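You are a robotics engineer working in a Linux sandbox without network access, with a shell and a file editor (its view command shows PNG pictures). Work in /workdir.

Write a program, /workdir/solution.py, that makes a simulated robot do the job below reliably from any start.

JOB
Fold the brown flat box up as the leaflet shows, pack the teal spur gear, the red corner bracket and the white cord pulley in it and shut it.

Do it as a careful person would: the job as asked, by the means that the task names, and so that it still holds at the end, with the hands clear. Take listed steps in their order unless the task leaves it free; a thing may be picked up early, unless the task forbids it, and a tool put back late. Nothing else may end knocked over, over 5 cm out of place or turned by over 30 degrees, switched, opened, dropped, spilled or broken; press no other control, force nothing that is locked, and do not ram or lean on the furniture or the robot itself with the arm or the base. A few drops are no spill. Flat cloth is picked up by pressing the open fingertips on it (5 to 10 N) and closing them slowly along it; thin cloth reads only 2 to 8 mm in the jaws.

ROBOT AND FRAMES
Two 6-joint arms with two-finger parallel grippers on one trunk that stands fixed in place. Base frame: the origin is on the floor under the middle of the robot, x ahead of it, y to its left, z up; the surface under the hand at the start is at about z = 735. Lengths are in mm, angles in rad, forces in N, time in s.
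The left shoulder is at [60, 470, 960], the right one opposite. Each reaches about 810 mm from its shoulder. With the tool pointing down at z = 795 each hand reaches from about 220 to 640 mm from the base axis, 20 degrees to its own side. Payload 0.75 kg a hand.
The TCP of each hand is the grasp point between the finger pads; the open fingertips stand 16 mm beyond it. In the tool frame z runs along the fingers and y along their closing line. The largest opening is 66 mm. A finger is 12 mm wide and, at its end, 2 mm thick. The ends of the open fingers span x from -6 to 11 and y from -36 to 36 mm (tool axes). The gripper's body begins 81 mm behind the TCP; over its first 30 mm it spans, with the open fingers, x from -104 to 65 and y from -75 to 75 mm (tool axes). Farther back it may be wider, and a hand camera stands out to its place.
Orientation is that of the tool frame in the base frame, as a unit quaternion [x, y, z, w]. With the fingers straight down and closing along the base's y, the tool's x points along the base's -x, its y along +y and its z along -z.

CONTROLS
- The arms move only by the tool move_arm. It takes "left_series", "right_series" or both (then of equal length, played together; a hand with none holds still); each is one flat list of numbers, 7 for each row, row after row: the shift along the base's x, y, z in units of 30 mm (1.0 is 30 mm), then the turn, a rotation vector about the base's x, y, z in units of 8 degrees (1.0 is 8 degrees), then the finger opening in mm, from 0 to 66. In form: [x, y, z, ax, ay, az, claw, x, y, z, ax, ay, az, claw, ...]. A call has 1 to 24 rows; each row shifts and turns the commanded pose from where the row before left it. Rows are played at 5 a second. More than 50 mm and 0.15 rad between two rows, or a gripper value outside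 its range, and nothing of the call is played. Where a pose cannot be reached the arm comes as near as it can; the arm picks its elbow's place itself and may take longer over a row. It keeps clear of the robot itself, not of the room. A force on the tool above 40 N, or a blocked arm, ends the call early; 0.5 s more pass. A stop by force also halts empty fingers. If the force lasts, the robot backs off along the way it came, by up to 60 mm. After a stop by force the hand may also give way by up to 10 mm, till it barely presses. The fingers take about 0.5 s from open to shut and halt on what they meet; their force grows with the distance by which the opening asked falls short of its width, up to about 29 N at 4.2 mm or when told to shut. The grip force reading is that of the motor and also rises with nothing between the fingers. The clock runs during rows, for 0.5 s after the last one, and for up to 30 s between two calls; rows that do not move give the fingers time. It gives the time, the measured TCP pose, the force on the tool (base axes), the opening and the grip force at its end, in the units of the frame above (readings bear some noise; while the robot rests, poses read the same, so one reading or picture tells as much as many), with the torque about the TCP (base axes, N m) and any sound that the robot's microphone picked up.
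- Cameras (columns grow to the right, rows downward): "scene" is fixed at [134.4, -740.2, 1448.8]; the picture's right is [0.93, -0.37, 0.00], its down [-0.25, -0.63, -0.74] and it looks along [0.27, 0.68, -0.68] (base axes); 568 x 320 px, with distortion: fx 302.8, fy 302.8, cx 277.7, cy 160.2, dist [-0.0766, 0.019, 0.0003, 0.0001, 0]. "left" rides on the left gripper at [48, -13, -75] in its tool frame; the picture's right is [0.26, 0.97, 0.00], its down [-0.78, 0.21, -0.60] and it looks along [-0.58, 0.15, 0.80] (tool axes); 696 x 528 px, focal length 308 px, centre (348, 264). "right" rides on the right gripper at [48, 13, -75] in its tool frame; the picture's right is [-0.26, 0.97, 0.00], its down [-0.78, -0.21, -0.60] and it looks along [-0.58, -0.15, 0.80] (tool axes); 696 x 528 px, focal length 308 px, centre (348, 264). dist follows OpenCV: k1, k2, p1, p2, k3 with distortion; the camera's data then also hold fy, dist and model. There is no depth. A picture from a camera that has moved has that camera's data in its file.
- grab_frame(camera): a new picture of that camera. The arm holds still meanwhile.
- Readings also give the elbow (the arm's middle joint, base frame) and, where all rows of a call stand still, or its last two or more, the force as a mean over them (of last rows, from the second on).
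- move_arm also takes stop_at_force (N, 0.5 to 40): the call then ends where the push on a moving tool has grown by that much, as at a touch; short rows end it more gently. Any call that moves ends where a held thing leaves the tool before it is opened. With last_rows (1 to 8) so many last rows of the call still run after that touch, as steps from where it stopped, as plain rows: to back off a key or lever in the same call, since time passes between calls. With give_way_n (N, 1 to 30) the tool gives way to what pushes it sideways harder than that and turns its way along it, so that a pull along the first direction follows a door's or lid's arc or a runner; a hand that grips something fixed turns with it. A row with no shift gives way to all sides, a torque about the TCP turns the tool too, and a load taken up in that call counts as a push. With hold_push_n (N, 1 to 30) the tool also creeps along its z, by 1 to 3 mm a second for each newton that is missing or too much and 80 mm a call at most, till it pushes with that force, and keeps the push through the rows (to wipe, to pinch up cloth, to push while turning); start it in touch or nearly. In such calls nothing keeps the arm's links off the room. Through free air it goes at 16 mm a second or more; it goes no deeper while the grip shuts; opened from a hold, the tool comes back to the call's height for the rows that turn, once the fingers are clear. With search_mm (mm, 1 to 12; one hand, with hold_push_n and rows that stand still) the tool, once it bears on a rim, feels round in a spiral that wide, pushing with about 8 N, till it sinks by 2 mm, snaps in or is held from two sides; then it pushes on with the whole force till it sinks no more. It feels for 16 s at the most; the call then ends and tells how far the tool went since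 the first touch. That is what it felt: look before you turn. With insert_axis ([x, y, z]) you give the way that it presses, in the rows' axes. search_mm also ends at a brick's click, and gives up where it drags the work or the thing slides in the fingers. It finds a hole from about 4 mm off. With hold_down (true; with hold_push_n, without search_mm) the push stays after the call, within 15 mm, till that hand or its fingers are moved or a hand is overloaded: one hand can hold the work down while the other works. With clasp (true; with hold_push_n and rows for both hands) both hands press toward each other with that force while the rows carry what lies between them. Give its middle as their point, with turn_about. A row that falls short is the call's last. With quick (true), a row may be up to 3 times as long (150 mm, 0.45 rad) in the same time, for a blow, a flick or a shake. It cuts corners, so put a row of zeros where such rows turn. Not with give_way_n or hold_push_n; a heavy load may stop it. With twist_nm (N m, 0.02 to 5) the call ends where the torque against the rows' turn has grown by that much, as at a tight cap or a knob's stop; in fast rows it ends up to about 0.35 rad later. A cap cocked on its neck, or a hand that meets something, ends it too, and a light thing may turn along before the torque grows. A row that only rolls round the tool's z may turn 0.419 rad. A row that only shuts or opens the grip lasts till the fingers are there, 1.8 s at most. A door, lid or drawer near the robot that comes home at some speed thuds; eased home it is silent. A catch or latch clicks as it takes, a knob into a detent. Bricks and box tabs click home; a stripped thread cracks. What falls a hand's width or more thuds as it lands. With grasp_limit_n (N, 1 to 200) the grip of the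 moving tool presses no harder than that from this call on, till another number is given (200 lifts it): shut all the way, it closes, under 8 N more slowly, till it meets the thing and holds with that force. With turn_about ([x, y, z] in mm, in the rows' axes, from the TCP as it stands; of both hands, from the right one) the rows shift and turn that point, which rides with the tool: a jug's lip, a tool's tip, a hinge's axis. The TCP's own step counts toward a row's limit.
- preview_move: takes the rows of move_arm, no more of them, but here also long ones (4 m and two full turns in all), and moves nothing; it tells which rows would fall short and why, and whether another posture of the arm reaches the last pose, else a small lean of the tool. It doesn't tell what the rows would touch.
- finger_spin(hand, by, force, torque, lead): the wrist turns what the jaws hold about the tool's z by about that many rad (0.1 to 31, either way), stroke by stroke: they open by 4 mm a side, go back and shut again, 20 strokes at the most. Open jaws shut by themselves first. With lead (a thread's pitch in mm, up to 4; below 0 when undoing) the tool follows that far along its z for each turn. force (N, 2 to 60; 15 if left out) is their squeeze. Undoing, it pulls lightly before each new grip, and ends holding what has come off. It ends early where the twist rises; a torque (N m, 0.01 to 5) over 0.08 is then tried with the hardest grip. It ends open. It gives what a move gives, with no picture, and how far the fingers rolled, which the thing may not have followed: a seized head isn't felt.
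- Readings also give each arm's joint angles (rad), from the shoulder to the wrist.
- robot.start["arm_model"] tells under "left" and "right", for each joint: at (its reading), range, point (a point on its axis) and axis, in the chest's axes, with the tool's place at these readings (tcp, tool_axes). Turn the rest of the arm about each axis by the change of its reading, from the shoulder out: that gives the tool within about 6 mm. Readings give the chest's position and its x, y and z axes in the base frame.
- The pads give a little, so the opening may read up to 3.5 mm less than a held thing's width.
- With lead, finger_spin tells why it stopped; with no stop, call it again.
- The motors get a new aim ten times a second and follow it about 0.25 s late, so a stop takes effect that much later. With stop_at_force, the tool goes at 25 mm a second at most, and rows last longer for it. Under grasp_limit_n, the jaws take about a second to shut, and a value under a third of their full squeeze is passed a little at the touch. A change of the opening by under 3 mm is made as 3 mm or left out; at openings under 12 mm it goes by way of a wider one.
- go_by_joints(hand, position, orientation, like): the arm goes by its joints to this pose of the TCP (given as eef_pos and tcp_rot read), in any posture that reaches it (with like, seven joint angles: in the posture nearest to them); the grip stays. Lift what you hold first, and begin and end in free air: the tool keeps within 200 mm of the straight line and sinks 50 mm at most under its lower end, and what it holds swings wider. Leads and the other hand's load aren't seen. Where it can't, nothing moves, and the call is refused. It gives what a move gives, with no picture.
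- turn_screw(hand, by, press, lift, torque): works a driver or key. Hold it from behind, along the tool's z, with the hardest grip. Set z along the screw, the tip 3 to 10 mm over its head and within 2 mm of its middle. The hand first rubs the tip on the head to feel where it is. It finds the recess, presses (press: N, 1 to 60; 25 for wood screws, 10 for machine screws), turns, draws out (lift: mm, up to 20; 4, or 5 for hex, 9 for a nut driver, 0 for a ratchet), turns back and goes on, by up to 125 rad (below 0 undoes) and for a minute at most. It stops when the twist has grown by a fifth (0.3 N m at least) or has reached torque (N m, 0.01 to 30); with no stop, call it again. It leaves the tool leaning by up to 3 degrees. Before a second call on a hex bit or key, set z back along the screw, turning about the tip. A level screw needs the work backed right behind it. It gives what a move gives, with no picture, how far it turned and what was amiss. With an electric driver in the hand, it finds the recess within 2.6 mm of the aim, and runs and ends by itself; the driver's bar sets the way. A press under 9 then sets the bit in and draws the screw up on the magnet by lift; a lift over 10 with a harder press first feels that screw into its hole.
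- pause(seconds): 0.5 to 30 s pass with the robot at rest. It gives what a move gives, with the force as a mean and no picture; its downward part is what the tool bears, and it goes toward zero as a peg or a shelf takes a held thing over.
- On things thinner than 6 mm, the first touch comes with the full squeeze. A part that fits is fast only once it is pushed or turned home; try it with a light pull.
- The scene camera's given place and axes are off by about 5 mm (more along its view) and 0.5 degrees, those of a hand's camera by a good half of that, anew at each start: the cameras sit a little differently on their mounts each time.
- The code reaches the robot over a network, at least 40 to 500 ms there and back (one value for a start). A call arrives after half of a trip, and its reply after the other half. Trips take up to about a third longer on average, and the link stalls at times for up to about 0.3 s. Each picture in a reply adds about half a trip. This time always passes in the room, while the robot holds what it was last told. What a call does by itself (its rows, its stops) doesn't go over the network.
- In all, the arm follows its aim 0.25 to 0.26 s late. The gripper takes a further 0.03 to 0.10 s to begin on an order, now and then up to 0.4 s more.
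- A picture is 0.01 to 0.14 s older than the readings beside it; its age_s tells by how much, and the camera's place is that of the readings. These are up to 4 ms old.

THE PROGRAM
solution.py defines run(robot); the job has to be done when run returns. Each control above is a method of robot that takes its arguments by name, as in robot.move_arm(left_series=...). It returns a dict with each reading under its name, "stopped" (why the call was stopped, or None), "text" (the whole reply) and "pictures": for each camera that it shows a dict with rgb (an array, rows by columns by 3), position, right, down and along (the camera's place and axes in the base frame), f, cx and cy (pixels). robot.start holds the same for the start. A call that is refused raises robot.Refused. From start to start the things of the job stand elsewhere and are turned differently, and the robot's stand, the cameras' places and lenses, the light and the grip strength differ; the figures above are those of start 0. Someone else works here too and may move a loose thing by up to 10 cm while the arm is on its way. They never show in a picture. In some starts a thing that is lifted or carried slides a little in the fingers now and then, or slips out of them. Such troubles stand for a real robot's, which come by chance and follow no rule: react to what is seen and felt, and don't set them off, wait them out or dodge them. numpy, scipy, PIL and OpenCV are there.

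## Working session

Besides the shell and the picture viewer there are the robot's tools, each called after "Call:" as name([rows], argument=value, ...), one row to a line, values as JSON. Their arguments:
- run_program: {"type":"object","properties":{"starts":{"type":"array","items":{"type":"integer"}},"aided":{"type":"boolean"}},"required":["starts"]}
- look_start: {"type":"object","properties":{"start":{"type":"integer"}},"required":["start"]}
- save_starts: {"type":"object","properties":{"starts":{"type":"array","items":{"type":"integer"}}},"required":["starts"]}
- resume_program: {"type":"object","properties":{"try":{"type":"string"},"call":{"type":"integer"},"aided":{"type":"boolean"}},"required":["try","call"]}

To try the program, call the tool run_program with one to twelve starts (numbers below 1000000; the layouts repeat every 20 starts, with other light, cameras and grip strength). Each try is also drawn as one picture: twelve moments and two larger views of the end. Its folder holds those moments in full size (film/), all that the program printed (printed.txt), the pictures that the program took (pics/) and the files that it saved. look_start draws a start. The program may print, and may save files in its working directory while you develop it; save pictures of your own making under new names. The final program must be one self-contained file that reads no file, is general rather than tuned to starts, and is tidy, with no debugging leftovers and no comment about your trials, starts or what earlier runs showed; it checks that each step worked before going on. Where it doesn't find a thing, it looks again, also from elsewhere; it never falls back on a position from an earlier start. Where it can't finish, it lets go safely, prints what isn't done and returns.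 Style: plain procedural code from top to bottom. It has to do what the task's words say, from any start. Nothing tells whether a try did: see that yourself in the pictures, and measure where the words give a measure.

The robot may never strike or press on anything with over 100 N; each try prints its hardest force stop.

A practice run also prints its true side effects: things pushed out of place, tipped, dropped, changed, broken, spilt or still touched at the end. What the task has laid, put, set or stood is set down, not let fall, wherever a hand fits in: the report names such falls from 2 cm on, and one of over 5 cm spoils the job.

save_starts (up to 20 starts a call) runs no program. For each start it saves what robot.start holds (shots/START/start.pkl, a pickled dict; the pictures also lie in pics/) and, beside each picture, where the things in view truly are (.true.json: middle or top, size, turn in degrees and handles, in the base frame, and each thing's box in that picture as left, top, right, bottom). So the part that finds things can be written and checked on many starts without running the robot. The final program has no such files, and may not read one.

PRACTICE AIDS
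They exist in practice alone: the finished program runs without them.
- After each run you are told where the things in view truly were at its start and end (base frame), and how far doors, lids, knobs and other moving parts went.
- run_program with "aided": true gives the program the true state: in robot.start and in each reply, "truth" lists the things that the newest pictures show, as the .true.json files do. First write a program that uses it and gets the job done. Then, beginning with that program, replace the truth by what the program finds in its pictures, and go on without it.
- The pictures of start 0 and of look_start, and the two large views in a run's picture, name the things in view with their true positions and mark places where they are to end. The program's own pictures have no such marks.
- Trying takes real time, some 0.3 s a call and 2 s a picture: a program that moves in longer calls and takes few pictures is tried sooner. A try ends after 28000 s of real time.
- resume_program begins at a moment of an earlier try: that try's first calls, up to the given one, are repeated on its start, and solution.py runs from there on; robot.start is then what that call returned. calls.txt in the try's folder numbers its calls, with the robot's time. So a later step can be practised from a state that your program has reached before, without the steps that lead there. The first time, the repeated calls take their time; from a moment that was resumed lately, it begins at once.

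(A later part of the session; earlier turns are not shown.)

View /workdir/runs/045_start8/film.png

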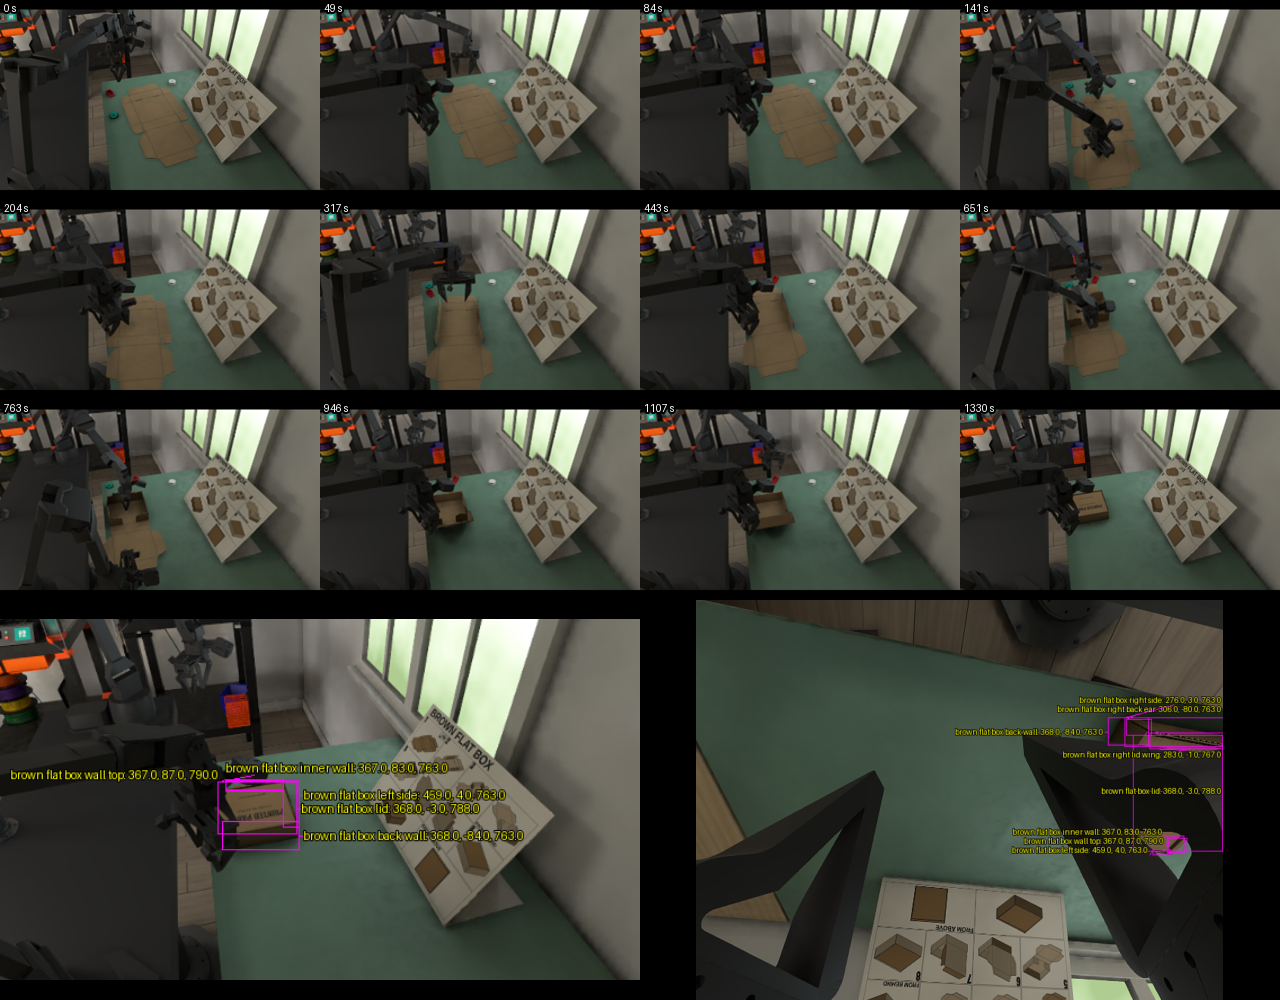

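```bash
cd /workdir; wc -l src/*.py dev/*.py
```

```text
   130 src/a_arm.py
   106 src/b_move.py
   317 src/c_see.py
    55 src/d_cal.py
   316 src/e_fold.py
   103 src/f_steps.py
    76 src/g_lid.py
    65 src/h_shut.py
   232 src/i_parts.py
   122 src/z_run.py
    29 dev/base0.py
    66 dev/base1.py
    82 dev/base2.py
    96 dev/base3.py
     1 dev/cal10.py
    39 dev/calib_off.py
    16 dev/d1.py
    12 dev/d10.py
    13 dev/d11.py
     4 dev/d2.py
     6 dev/d3.py
    14 dev/d4.py
    20 dev/d5.py
     4 dev/d6.py
     6 dev/d7.py
     9 dev/d8.py
     9 dev/d9.py
    75 dev/dry.py
    23 dev/e1.py
    25 dev/e2.py
    23 dev/e3.py
    25 dev/e4.py
    26 dev/e5.py
    25 dev/e6.py
    22 dev/e7.py
    12 dev/e8.py
    25 dev/e9.py
    66 dev/flatfit.py
     2 dev/full.py
    73 dev/hooks.py
    34 dev/kin.py
    14 dev/lay.py
    19 dev/off.py
    18 dev/ortho.py
    10 dev/sheet.py
     9 dev/x1.py
     3 dev/x10.py
    10 dev/x11.py
    14 dev/x2.py
    29 dev/x3.py
     9 dev/x4.py
     6 dev/x5.py
    10 dev/x6.py
     4 dev/x7.py
     4 dev/x8.py
    10 dev/x9.py
  2573 total
```

```bash
cd /workdir; cat src/a_arm.py src/b_move.py
```

```text
"""Fold the flat mailer box, pack the three parts in it and shut it.

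Lengths are in mm, forces in N.  Angles are in degrees where a step names them and in rad in the
estimate.  The box frame lies on the table under the middle of the box's floor: Y points to the
front wall, X to the side that is far from the robot, Z up.
"""
import re
from types import SimpleNamespace

import cv2
import numpy as np
from scipy.ndimage import map_coordinates
from scipy.spatial.transform import Rotation

S = SimpleNamespace()  # all that the program knows, filled in by begin()
HANDS = ('left', 'right')
TABLE = 735.0
DEG = np.pi / 180

# ---------------------------------------------------------------- geometry of the arms

MIRROR = {'left': -1.0, 'right': 1.0}
SHOULDER = {'left': np.array([60.0, 470, 960]), 'right': np.array([60.0, -470, 960])}
UPPER_ARM, FOREARM, HAND = np.array([59.55, 0, 300]), 300.0, 199.8
JOINT_MIN = np.array([-3.0, -1.75, 0.36, -3.0, -1.8, -3.0])
JOINT_MAX = np.array([3.0, 1.19, 3.05, 3.0, 2.15, 3.0])
TIP = np.array([3.4, 0, 15.3])  # middle of the shut fingertips' end, tool frame
OPEN = 66.0


def rot(vector):
    return cv2.Rodrigues(np.array(vector, float))[0]


def unrot(R):
    return Rotation.from_matrix(R).as_rotvec()


def rot_y(a):
    return rot([0, a, 0])


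def rot_z(a):
    return rot([0, 0, a])


def unit(v):
    return np.array(v, float) / np.linalg.norm(v)


def chain(hand, q):
    """TCP, tool axes, and a point and the axis of each joint."""
    m, shoulder = MIRROR[hand], SHOULDER[hand]
    R0 = rot_z(m * q[0])
    R1 = R0 @ rot_y(q[1])
    R2 = R1 @ rot_y(q[2])
    R3 = R2 @ rot_z(m * q[3])
    R4 = R3 @ rot_y(q[4])
    R5 = R4 @ rot_z(m * q[5])
    elbow = shoulder + R1 @ UPPER_ARM
    wrist = elbow + FOREARM * R2[:, 2]
    points = np.array([shoulder, shoulder, elbow, wrist, wrist, wrist])
    axes = np.array([[0, 0, m], R0[:, 1], R1[:, 1], m * R2[:, 2], R3[:, 1], m * R4[:, 2]])
    return wrist + HAND * R5[:, 2], R5, points, axes


def jacobian(hand, q):
    tcp, _, points, axes = chain(hand, q)
    return np.vstack([np.cross(axes, tcp - points).T, axes.T])


def inverse(hand, tcp, R):
    """Joint angles for a TCP pose, with the arm stretched toward it if it lies too far."""
    m, w = MIRROR[hand], tcp - HAND * R[:, 2] - SHOULDER[hand]
    upper, crank = np.linalg.norm(UPPER_ARM), np.arctan2(UPPER_ARM[0], UPPER_ARM[2])
    bend = np.arccos(np.clip((w @ w - upper ** 2 - FOREARM ** 2) / (2 * upper * FOREARM), -1, 1))
    q1 = (np.arctan2(np.hypot(w[0], w[1]), w[2]) - crank
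          - np.arctan2(FOREARM * np.sin(bend), upper + FOREARM * np.cos(bend)))
    waist = np.arctan2(w[1], w[0])
    M = (rot_z(waist) @ rot_y(q1 + bend + crank)).T @ R
    return np.array([m * waist, q1, bend + crank, m * np.arctan2(M[1, 2], M[0, 2]),
                     np.arccos(np.clip(M[2, 2], -1, 1)), m * np.arctan2(M[2, 1], -M[2, 0])])


def tool(yaw, lean=0.0, toward=0.0):
    """Fingers down with the camera looking along heading yaw, then the tips leant toward a heading."""
    t = toward * DEG
    return rot(lean * DEG * np.array([np.sin(t), -np.cos(t), 0])) @ rot_z(yaw * DEG) @ np.diag([-1.0, 1, -1])


# The estimate S.x (covariance S.P) holds for each arm its joints' zero errors, its base's shift and
# turn and its camera's shift and turn; then the scene camera's, the box's pose and its creases' angles.
ARM = {'left': slice(0, 18), 'right': slice(18, 36)}
SCENE, BOX, CREASES = slice(36, 42), slice(42, 45), slice(45, 59)
ARM_SPREAD = np.r_[np.array([1.2, 0.7, 0.7, 2.5, 2.5, 2.5]) * DEG, 6, 6, 3, [0.3 * DEG] * 3, 4, 4, 4, [0.3 * DEG] * 3]


def true_tool(hand, q, x):
    """Where the TCP truly is when the motors read q."""
    c = x[ARM[hand]]
    tcp, R = chain(hand, q + c[:6])[:2]
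    base = rot(c[9:12])
    return SHOULDER[hand] + base @ (tcp - SHOULDER[hand]) + c[6:9], base @ R


def motor_angles(hand, tcp, R):
    c = S.x[ARM[hand]]
    base = rot(c[9:12])
    return inverse(hand, SHOULDER[hand] + base.T @ (tcp - c[6:9] - SHOULDER[hand]), base.T @ R) - c[:6]


def reachable(hand, tip, R):
    q = motor_angles(hand, tip - R @ TIP, R)
    return bool((q > JOINT_MIN).all() and (q < JOINT_MAX).all() and q[2] > 0.5 and q[4] > 0.3)


def read_pose(hand):
    return np.array(S.reply[hand + '_eef_pos']), Rotation.from_quat(S.reply[hand + '_tcp_rot']).as_matrix()


def read_angles(hand):
    return inverse(hand, *read_pose(hand))


def where(hand):
    """True place of the point of the tool that is being steered."""
    tcp, R = true_tool(hand, read_angles(hand), S.x)
    return tcp + R @ S.point[hand]


# ---------------------------------------------------------------- moving the soft arms

STIFFNESS = np.array([82, 210, 245, 43, 82, 20]) * 1000.0  # N mm / rad
# How far the joints lag their command: a constant pose offset (6), sag under three masses, friction (6).
LAG = np.array([-1, 0, -2, 0, 0, 0, -0.6, -0.9, -0.1, 4.3, 11.3, 9, 3, 3, 4])
LAG_SPREAD = np.array([1.5, 1.5, 3, 3, 3, 7, 0.15, 0.08, 0.03, 1, 1, 1, 0.7, 0.7, 1.3])
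NO_FORCE = np.zeros(3)


def lag_terms(hand, q, way):
    _, R, points, axes = chain(hand, q)
    masses = ((points[2], 2), (points[3], 3), (points[3] + 100 * R[:, 2], 6))
    weight = np.array([np.sum(axes * np.cross(p - points, [0, 0, -9.81]), 1) * (np.arange(6) < n)
                       for p, n in masses]).T
    weight[:, 2] -= weight[:, 1]
    load = np.ones(6)
    load[1] = 0.22 + abs(weight[1] @ [1, 1.5, 1]) / 9500
    J = np.linalg.pinv(jacobian(hand, q))
    sag = weight / np.array([43, 265, 227, 10, 37, 10])[:, None]
    return np.hstack([J[:, :3], J[:, 3:] @ R / 1000, sag / 1000, np.diag(way * load) / 1000])


def learn_lag(hand):
    """After a move through free air: refine the lag model by where the arm came to rest."""
    A = lag_terms(hand, S.angles[hand], S.way[hand])
    miss = inverse(hand, *S.command[hand]) - read_angles(hand) - A @ S.lag[hand]
    if S.angles[hand][4] < 0.4 or abs(miss).max() > 0.08:
        return
    noise = np.array([1.5, 1.6, 2.2, 2.2, 2.5, 2.8]) / 1000 * np.where(abs(S.way[hand]) > 0.99, 1, 4)
    P = S.lag_cov[hand] + np.diag(LAG_SPREAD * 0.05) ** 2
    K = P @ A.T @ np.linalg.inv(A @ P @ A.T + np.diag(noise ** 2))
    S.lag[hand] = S.lag[hand] + K @ miss
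    S.lag_cov[hand] = P - K @ A @ P


def take_over(hand):
    """After a stop the command is the one that bears the arm's weight where it stands."""
    q = read_angles(hand)
    S.way[hand], S.angles[hand] = np.zeros(6), q
    S.command[hand] = chain(hand, q + lag_terms(hand, q, S.way[hand]) @ S.lag[hand])[:2]
    S.lag_cov[hand] = S.lag_cov[hand] + np.diag(np.r_[[5] * 3, [10] * 3, [0] * 9] ** 2)


def steer(hand, point):
    """From now on the aims of this hand mean this point of the tool."""
    place, R, grip, force = S.aim[hand]
    S.aim[hand] = (place + R @ (point - S.point[hand]), R, grip, force)
    S.point[hand] = np.array(point, float)


def aim(place, R, grip, force=NO_FORCE):
    return np.array(place, float), R, grip, np.array(force, float)


def blend(a, b, t):
    return aim(a[0] + (b[0] - a[0]) * t, rot(unrot(b[1] @ a[1].T) * t) @ a[1], a[2] + (b[2] - a[2]) * t,
               a[3] + (b[3] - a[3]) * t)


def row_for(hand, target):
    """One row of move_arm that makes up for the joints' lag and presses with the target's force."""
    place, R, grip, force = target
    q = motor_angles(hand, place - R @ S.point[hand], R)
    S.way[hand] = np.clip(S.way[hand] + (q - S.angles[hand]) / 0.002, -1, 1)
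    S.angles[hand] = q
    torque = jacobian(hand, q).T @ np.r_[force, np.cross(R @ S.point[hand], force)]
    tcp, R = chain(hand, q + lag_terms(hand, q, S.way[hand]) @ S.lag[hand] + torque / STIFFNESS)[:2]
    shift, turn = tcp - S.command[hand][0], unrot(R @ S.command[hand][1].T)
    part = min(1, 48 / (np.linalg.norm(shift) + 1e-9), 0.145 / (np.linalg.norm(turn) + 1e-9))
    S.command[hand] = (S.command[hand][0] + part * shift, rot(part * turn) @ S.command[hand][1])
    return [float(v) for v in np.r_[part * shift / 30, part * turn / (8 * DEG), np.clip(grip, 0, OPEN)]]


def move(step=25.0, wait=0, free=False, carrying=False, squeeze=200, **paths):
    """Lead one hand or both through aims (one, or a list), by rows of at most step mm.
    Gives False if a carried thing was lost; a stop by force raises RuntimeError."""
    paths = {h: [S.aim[h]] + (p if isinstance(p, list) else [p]) for h, p in paths.items()}
    todo = []
    for i in range(1, max(len(p) for p in paths.values())):
        legs = {h: (p[min(i - 1, len(p) - 1)], p[min(i, len(p) - 1)]) for h, p in paths.items()}
        count = max(max(np.linalg.norm(b[0] - a[0]) / step, np.linalg.norm(unrot(b[1] @ a[1].T)) / 0.1,
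                        np.linalg.norm(b[3] - a[3]) / 3, abs(b[2] - a[2]) / 15) for a, b in legs.values())
        count = max(1, int(np.ceil(count - 0.01)))
        todo += [{h: blend(a, b, k / count) for h, (a, b) in legs.items()} for k in range(1, count + 1)]
    todo += todo[-1:] * wait
    while todo:
        rows, todo = todo[:24], todo[24:]
        series = {h + '_series': sum((row_for(h, r[h]) for r in rows), []) for h in rows[0]}
        S.reply = S.robot.move_arm(grasp_limit_n=squeeze, **series)
        stopped = S.reply['stopped']
        if stopped:
            done = int((re.findall(r'row (\d+)', stopped) or [len(rows)])[0])
            todo = [{**S.aim, **row} for row in rows[done - 1:done] * 3 + rows[done:] + todo]
            for h in HANDS:
                take_over(h)
            if carrying or 'left the tool' not in stopped:
                for h in HANDS:
                    S.aim[h] = aim(where(h), true_tool(h, read_angles(h), S.x)[1], todo[0][h][2])
                if 'left the tool' not in stopped:
                    raise RuntimeError(stopped)
                return False
    for h, path in paths.items():
        S.aim[h] = path[-1]
        if free:
            learn_lag(h)
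    return True
```

```bash
cd /workdir; cat src/c_see.py src/d_cal.py
```

```text
# ---------------------------------------------------------------- the box's panels


def both_halves(half):
    return half + [(-x, y) for x, y in half[::-1]]


def mirrored(outline, mx, my=1):
    return [(mx * x, my * y) for x, y in outline][::mx * my]


SIDE = [(91.5, -84), (144.5, -84), (144.5, 84), (91.5, 84)]
EAR = [(94.7, 83.3), (142.6, 83.3), (142.6, 123.1), (132.6, 143.2), (94.7, 143.2)]
WING = [(86, -296.5), (132, -278.8), (132, -195.5), (122.9, -177.5), (114, -163.8), (104.9, -153.8), (96, -147.9),
        (86, -146)]
# name: parent, direction in which it lies from its crease, the crease's distance, outline on the flat blank
PANELS = {
    'floor': (None, None, 0, both_halves([(91.5, -86.5), (91.5, 86.5)])),
    'far side': ('floor', (1, 0, 0), 91.5, SIDE),
    'near side': ('floor', (-1, 0, 0), 91.5, mirrored(SIDE, -1)),
    'far front ear': ('far side', (0, 1, 0), 83.3, EAR),
    'far back ear': ('far side', (0, -1, 0), 83.3, mirrored(EAR, 1, -1)),
    'near front ear': ('near side', (0, 1, 0), 83.3, mirrored(EAR, -1)),
    'near back ear': ('near side', (0, -1, 0), 83.3, mirrored(EAR, -1, -1)),
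    'front wall': ('floor', (0, 1, 0), 86.5, both_halves([(92.8, 86.5), (92.8, 139.4)])),
    'wall top': ('front wall', (0, 1, 0), 139.4, both_halves([(89, 139.4), (88.7, 146.4)])),
    'inner wall': ('wall top', (0, 1, 0), 146.4, both_halves(
        [(88.7, 146.4), (85.9, 197.4), (68.2, 197.5), (65.7, 200.5), (35.3, 200.5), (32.3, 197.5)])),
    'back wall': ('floor', (0, -1, 0), 86.5, both_halves([(91.5, -139.9), (91.5, -86.5)])),
    'lid': ('back wall', (0, -1, 0), 139.9, both_halves([(87, -303.3), (87, -139.9)])),
    'far wing': ('lid', (1, 0, 0), 86, WING),
    'near wing': ('lid', (-1, 0, 0), 86, mirrored(WING, -1)),
    'flap': ('lid', (0, -1, 0), 303.3, both_halves([(70.5, -347), (82.2, -303.3)])),
}
NAMES = list(PANELS)
INDEX = {name: CREASES.start + i for i, name in enumerate(NAMES[1:])}
HALF_CARD = 1.5


def edge_samples(spacing=4.0):
    """Points along all panels' edges on the flat blank, their outward normals and their panels."""
    points, normals, owners = [], [], []
    for i, name in enumerate(NAMES):
        outline = np.array(PANELS[name][3], float)
        for a, b in zip(outline, np.roll(outline, -1, 0)):
            count, d = int(np.ceil(np.linalg.norm(b - a) / spacing)), unit(b - a)
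            points += [[*(a + (b - a) * (k + 0.5) / count), 0] for k in range(count)]
            normals += [[d[1], -d[0], 0]] * count
            owners += [i] * count
    return np.array(points), np.array(normals), np.array(owners)


EDGE, EDGE_NORMAL, EDGE_PANEL = edge_samples()


def panel_frames(x):
    """For each panel the turn and shift that take the flat blank's mid-plane to the base frame."""
    bx, by, yaw = x[BOX]
    frames = {'floor': (rot_z(yaw), np.array([bx, by, TABLE + HALF_CARD]))}
    for name in NAMES[1:]:
        parent, (dx, dy, _), distance, _ = PANELS[name]
        R, shift = frames[parent]
        fold, pivot = rot([dy * x[INDEX[name]], -dx * x[INDEX[name]], 0]), np.array([dx, dy, 0]) * distance
        frames[name] = (R @ fold, shift + R @ (pivot - fold @ pivot))
    return frames


def placed(x, points, owners):
    frames = list(panel_frames(x).values())
    turns, shifts = np.array([f[0] for f in frames]), np.array([f[1] for f in frames])
    return np.einsum('nij,nj->ni', turns[owners], points) + shifts[owners]


def box_axes():
    return rot_z(S.x[BOX][2])


def at(x, y, z):
    """A point of the box frame in the base frame."""
    return np.array([*S.x[BOX][:2], TABLE]) + box_axes() @ [x, y, z]


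def in_box(point):
    return box_axes().T @ (point - at(0, 0, 0))


def angle(name):
    return S.x[INDEX[name]] / DEG


def doubt(part, spread):
    """Forget what was known about this part of the estimate, down to the given spread."""
    index = np.atleast_1d(np.arange(len(S.x))[part])
    S.P[index, index] += np.square(spread)


def expect(name, degrees, spread):
    S.x[INDEX[name]] = degrees * DEG
    doubt(INDEX[name], spread * DEG)


# ---------------------------------------------------------------- cameras


def prepare(name, picture):
    """Add to a picture what the fits need: the camera's mount, and where card, mat and fingers show."""
    u, _, v = np.linalg.svd(np.array([picture['right'], picture['down'], picture['along']], float).T)
    view = SimpleNamespace(name=name, R=u @ v, place=np.array(picture['position'], float),
                           focal=np.array([picture['f'], picture.get('fy', picture['f'])]),
                           centre=np.array([picture['cx'], picture['cy']]), dist=picture.get('dist'))
    view.rgb = cv2.GaussianBlur(np.asarray(picture['rgb'], np.float32), (0, 0), 0.7)
    r, g, b = np.moveaxis(view.rgb + 4, 2, 0)
    view.free = np.ones(r.shape, np.uint8)
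    if name in HANDS:
        view.q = read_angles(name)
        tcp, R = chain(name, view.q)[:2]
        view.R, view.place = R.T @ view.R, R.T @ (view.place - tcp)
        for side in (1, -1):
            finger = [(x, side * (S.reply[name + '_opening'] / 2 + y), z)
                      for z, xs, ys in ((17, (-4, 11), (-2, 4)), (-40, (-26, 22), (-2, 28))) for x in xs for y in ys]
            corners = pixels(view, (view.R, view.place + view_shift(name)), np.array(finger))[0]
            cv2.fillConvexPoly(view.free, cv2.convexHull(corners.astype(np.int32)), 0)
    view.card = ((r > 1.1 * g) & (r < 1.9 * g) & (r > 1.35 * b) & (r > 30) & (view.free > 0)).astype(np.float32)
    view.mat = ((g > 1.15 * r) & (g > 25) & (view.free > 0)).astype(np.float32)
    return view


def view_shift(hand):
    return S.x[ARM[hand]][12:15]


def snap(name):
    return prepare(name, S.robot.grab_frame(camera=name)['pictures'][name])


def camera(view, x):
    """True axes and place of the camera that took this view."""
    if view.name == 'scene':
        return rot(x[SCENE][3:]) @ view.R, view.place + x[SCENE][:3]
    c = x[ARM[view.name]]
    tcp, R = true_tool(view.name, view.q, x)
    return R @ view.R @ rot(c[15:18]), tcp + R @ (view.place + c[12:15])


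def to_pixels(view, local):
    uv = local[..., :2] / np.maximum(local[..., 2:], 10)
    if view.dist is not None:
        r2 = np.minimum(np.sum(uv ** 2, -1, keepdims=True), 2)
        uv = uv * (1 + view.dist[0] * r2 + view.dist[1] * r2 ** 2)
    return view.centre + view.focal * uv


def pixels(view, pose, points):
    local = (points - pose[1]) @ pose[0]
    return to_pixels(view, local), local[..., 2]


def sample(image, uv, order=1):
    return map_coordinates(image, [uv[..., 1], uv[..., 0]], order=order, cval=0)


def from_above(view, image, height, cell):
    """The image laid on a level plane over the table; also the base x and y of its rows and columns."""
    xs, ys = np.arange(60, 820, cell), np.arange(-760, 520, cell)
    grid = np.stack([*np.meshgrid(xs, ys, indexing='ij'), np.full((len(xs), len(ys)), TABLE + height)], -1)
    uv, depth = pixels(view, camera(view, S.x), grid)
    return (sample(image, uv) * (depth > 20)).astype(np.float32), xs, ys


# ---------------------------------------------------------------- finding the box in a view


def find_blank(views):
    """Match the flat blank's shape, at every place and turn, to the card that the views show."""
    cell, half = 5.0, 80
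    layers = [from_above(v, v.card - v.mat, 3, cell) for v in views]
    seen = cv2.copyMakeBorder(np.clip(sum(layer[0] for layer in layers), -1, 1), *[half] * 4, cv2.BORDER_CONSTANT)
    best = (-np.inf,)
    for yaw in np.arange(-180, 180, 3) * DEG:
        shape = np.zeros((2 * half + 1, 2 * half + 1), np.float32)
        for panel in PANELS.values():
            corners = np.array(panel[3]) @ rot_z(yaw)[:2, :2].T / cell + half
            cv2.fillPoly(shape, [np.round(corners[:, ::-1] * 16).astype(np.int32)], 1, shift=4)
        rim = cv2.dilate(shape, np.ones((11, 11))) - shape
        core = cv2.erode(shape, np.ones((11, 11)))
        _, score, _, (col, row) = cv2.minMaxLoc(cv2.matchTemplate(seen, shape - 0.7 * core - rim, cv2.TM_CCORR))
        best = max(best, (score, layers[0][1][row], layers[0][2][col], yaw))
    return best


def silhouette(view, x):
    """The edge samples that stand against the background: flat points, panels, pixels, image normals."""
    pose = camera(view, x)
    up = np.array([0, 0, HALF_CARD])
    middle = placed(x, EDGE, EDGE_PANEL)
    facing = np.sign(np.sum((placed(x, EDGE + up, EDGE_PANEL) - middle) * (pose[1] - middle), 1))
    points = EDGE + facing[:, None] * up
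    uv, depth = pixels(view, pose, placed(x, points, EDGE_PANEL))
    along = pixels(view, pose, placed(x, points + np.cross(up, EDGE_NORMAL), EDGE_PANEL))[0] - uv
    normal = along[:, ::-1] * [-1, 1] * facing[:, None] / (np.linalg.norm(along, axis=1)[:, None] + 1e-9)
    covered = np.zeros(view.card.shape, np.uint8)
    for i in range(len(NAMES)):
        cv2.fillPoly(covered, [np.round(np.clip(uv[EDGE_PANEL == i], -5000, 5000) * 4).astype(np.int32)], 1, shift=2)
    keep = (depth > 30) & (sample(covered, uv + 3 * normal, 0) + sample(covered, uv + 7 * normal, 0) == 0)
    return points[keep], EDGE_PANEL[keep], uv[keep], normal[keep]


def derivative(function, x, index):
    y = function(x)
    columns = []
    for i in index:
        nudged = x.copy()
        nudged[i] += 1e-4
        columns.append((function(nudged) - y) / 1e-4)
    return y, np.array(columns).T


def box_in_camera(view, x):
    R, place = camera(view, x)
    box_R, box_place = panel_frames(x)['floor']
    return R.T @ box_R, R.T @ (box_place - place)


def rough_fit(view, index):
    """Search the whole doubt about box and camera for the pose that best parts card from mat."""
    R0, t0 = box_in_camera(view, S.x)

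    def twist(x):
        R, t = box_in_camera(view, x)
        return np.r_[unrot(R @ R0.T), t - t0]

    J = derivative(twist, S.x, index)[1]
    P = S.P[np.ix_(index, index)]
    prior = J @ P @ J.T + np.diag(np.r_[[1e-6] * 3, [0.1] * 3])
    points, owners, _, normal = silhouette(view, S.x)
    if len(points) < 20:
        return S.x
    pick = np.linspace(0, len(points) - 1, 160).astype(int)
    local, normal = (placed(S.x, points[pick], owners[pick]) - at(0, 0, HALF_CARD)) @ box_axes() @ R0.T, normal[pick]
    random = np.random.default_rng(0)
    mean, cov = np.zeros(6), 1.5 * prior
    for blur in (16, 12, 9, 7, 5, 4, 3, 2, 2):
        card, mat = (cv2.GaussianBlur(m, (0, 0), blur) for m in (view.card, view.mat))
        tries = random.multivariate_normal(mean, cov, 900)
        uv = to_pixels(view, local @ Rotation.from_rotvec(tries[:, :3]).as_matrix().transpose(0, 2, 1)
                       + (t0 + tries[:, 3:])[:, None])
        inner, outer = uv - 1.3 * blur * normal, uv + 1.3 * blur * normal
        score = np.sum(sample(card, inner, 0) * sample(mat, outer, 0), 1)
        score -= 0.3 * np.sum(tries @ np.linalg.inv(prior) * tries, 1)
        elite = tries[np.argsort(-score)[:40]]
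        mean, cov = elite.mean(0), 1.6 * np.cov(elite.T) + 0.02 * cov
    x = S.x.copy()
    x[index] += P @ J.T @ np.linalg.solve(prior, mean)
    return x


def find_edges(view, uv, normal, reach):
    """Along each normal, the strongest step from card to background; also which samples could show one."""
    steps = np.arange(-reach - 3, reach + 3.01, 0.5)
    line = uv[:, None] + normal[:, None] * steps[:, None]
    level = sample(view.rgb[..., 0] - 0.7 * view.rgb[..., 2], line)
    fall = level[:, :-2] - level[:, 2:]
    n, k = np.arange(len(uv)), fall[:, 5:-5].argmax(1) + 5
    before, peak, after = fall[n, k - 1], fall[n, k], fall[n, k + 1]
    offset = steps[k + 1] + 0.25 * (before - after) / np.minimum(before - 2 * peak + after, -1e-6)
    found = uv + normal * offset[:, None]
    clear = sample(view.free, line, 0).min(1) > 0
    good = (clear & (peak >= before) & (peak >= after) & (peak > 0.1 * level[n, k - 4])
            & (sample(view.card, found - 2.5 * normal, 0) > 0)
            & (sample(view.mat, found + 3 * normal, 0) + sample(view.mat, found + 7 * normal, 0) > 0))
    known = view.card + view.mat
    shown = clear & (sample(known, uv - 4 * normal, 0) > 0) & (sample(known, uv + 7 * normal, 0) > 0)
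    return found, good, shown


def fine_fit(view, x, index):
    """Iterated Kalman update by the outline's edges.  Gives estimate, covariance, and hits and chances by panel."""
    size = len(index)
    information = np.zeros((size + 6, size + 6))
    information[:size, :size] = np.linalg.inv(S.P[np.ix_(index, index)])
    information[size:, size:] = np.diag(np.r_[[0.06 * DEG] * 3, [0.3] * 3] ** -2)
    x = np.r_[x, np.zeros(6)]  # the last six take up this one picture's own pose error
    start, free = np.r_[S.x, np.zeros(6)], np.r_[index, len(S.x) + np.arange(6)]
    for reach in (9, 6, 4, 2.5):
        points, owners, uv, normal = silhouette(view, x)
        found, good, shown = find_edges(view, uv, normal, reach)

        def misses(x):
            R, place = camera(view, x)
            uv = pixels(view, (R @ rot(x[-6:-3]), place + x[-3:]), placed(x, points, owners))[0]
            return np.sum((uv - found) * normal, 1)

        miss, J = derivative(misses, x, free)
        change = np.zeros(size + 6)
        for _ in range(6):
            weight = good / (1 + ((miss + J @ change) / (reach / 4)) ** 2) / 1.0 ** 2
            H = information + J.T @ (J * weight[:, None])
            change = -np.linalg.solve(H, information @ (x - start)[free] + J.T @ (weight * miss))
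        x[free] += change
    hit = good & (abs(miss + J @ change) < 1.5)
    prior, posterior = S.P[np.ix_(index, index)], np.linalg.inv(H)[:size, :size]
    gain = S.P[:, index] @ information[:size, :size]
    return (S.x + gain @ (x - start)[index], S.P - gain @ (prior - posterior) @ gain.T,
            np.bincount(owners[hit], minlength=len(NAMES)), np.bincount(owners[shown | hit], minlength=len(NAMES)))


def fit(view, share=0.7):
    """Improve the estimate by one view, if the box's outline is found in it.  Gives the hits by panel."""
    index = np.r_[SCENE if view.name == 'scene' else ARM[view.name], BOX, CREASES]
    x, P, hits, chances = fine_fit(view, rough_fit(view, index), index)
    S.last = hits, chances
    if hits.sum() < 40 or hits.sum() < share * chances.sum():
        return None
    S.x, S.P = x, (P + P.T) / 2
    return dict(zip(NAMES, hits))


# ---------------------------------------------------------------- getting ready

SIGHT = np.array([-0.43, 0, 0.9])  # the part of a hand's picture that the fingers leave free, tool axes
LENS = np.array([48.0, 0, -75])


def begin(robot):
    S.robot, S.reply = robot, robot.start
    S.x = np.zeros(CREASES.stop)
    S.P = np.diag(np.r_[ARM_SPREAD, ARM_SPREAD, [5] * 3, [0.5 * DEG] * 3, 8, 8, 2 * DEG, [0.1 * DEG] * 14] ** 2)
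    S.point = {h: TIP for h in HANDS}
    S.command = {h: (read_pose(h)[0] + [0, 0, 6], tool(0)) for h in HANDS}
    S.angles = {h: read_angles(h) for h in HANDS}
    S.aim = {h: aim(where(h), read_pose(h)[1], OPEN) for h in HANDS}
    S.way = {h: np.zeros(6) for h in HANDS}
    S.lag = {h: LAG.copy() for h in HANDS}
    S.lag_cov = {h: np.diag(LAG_SPREAD ** 2) for h in HANDS}


def parked(hand):
    return aim([270, -310 * MIRROR[hand], 960], tool(25 * MIRROR[hand]), OPEN)


def heading(hand, point):
    """Direction from this hand's shoulder to a point."""
    dx, dy = point[:2] - SHOULDER[hand][:2]
    return np.arctan2(dy, dx) / DEG


def view_of(hand, target, R, distance):
    """An aim from which this hand's camera sees the target, shifted toward the shoulder till it is in reach."""
    tip = target - R @ (SIGHT * distance + LENS - TIP)
    tip[2] = max(tip[2], TABLE + 125)
    tip[0] = np.clip(tip[0], 230, 480)
    for _ in range(40):
        if reachable(hand, tip, R):
            break
        tip[:2] += 10 * unit(np.array([250, -250 * MIRROR[hand]]) - tip[:2])
    return aim(tip, R, OPEN)


def calibrate(hand):
    """Look at the flat blank in varied postures, which tells how this arm and its camera truly sit."""
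    good = 0
    for turn, lean, toward, distance in ((0, 0, 0, 380), (0, 15, 180, 330), (-45, 20, 60, 300), (-85, 25, 0, 270),
                                         (-30, 25, -70, 270), (0, 25, 0, 260), (45, 20, -60, 300), (85, 25, 0, 270),
                                         (30, 25, 70, 270), (0, 0, 0, 250)):
        target = at(0, -60 + 70 * -MIRROR[hand], 0)
        radial = heading(hand, target)
        R = tool(radial + turn, lean, radial + toward)
        move(free=True, **{hand: view_of(hand, target, R, distance)})
        good += fit(snap(hand)) is not None
    return good >= 6
```

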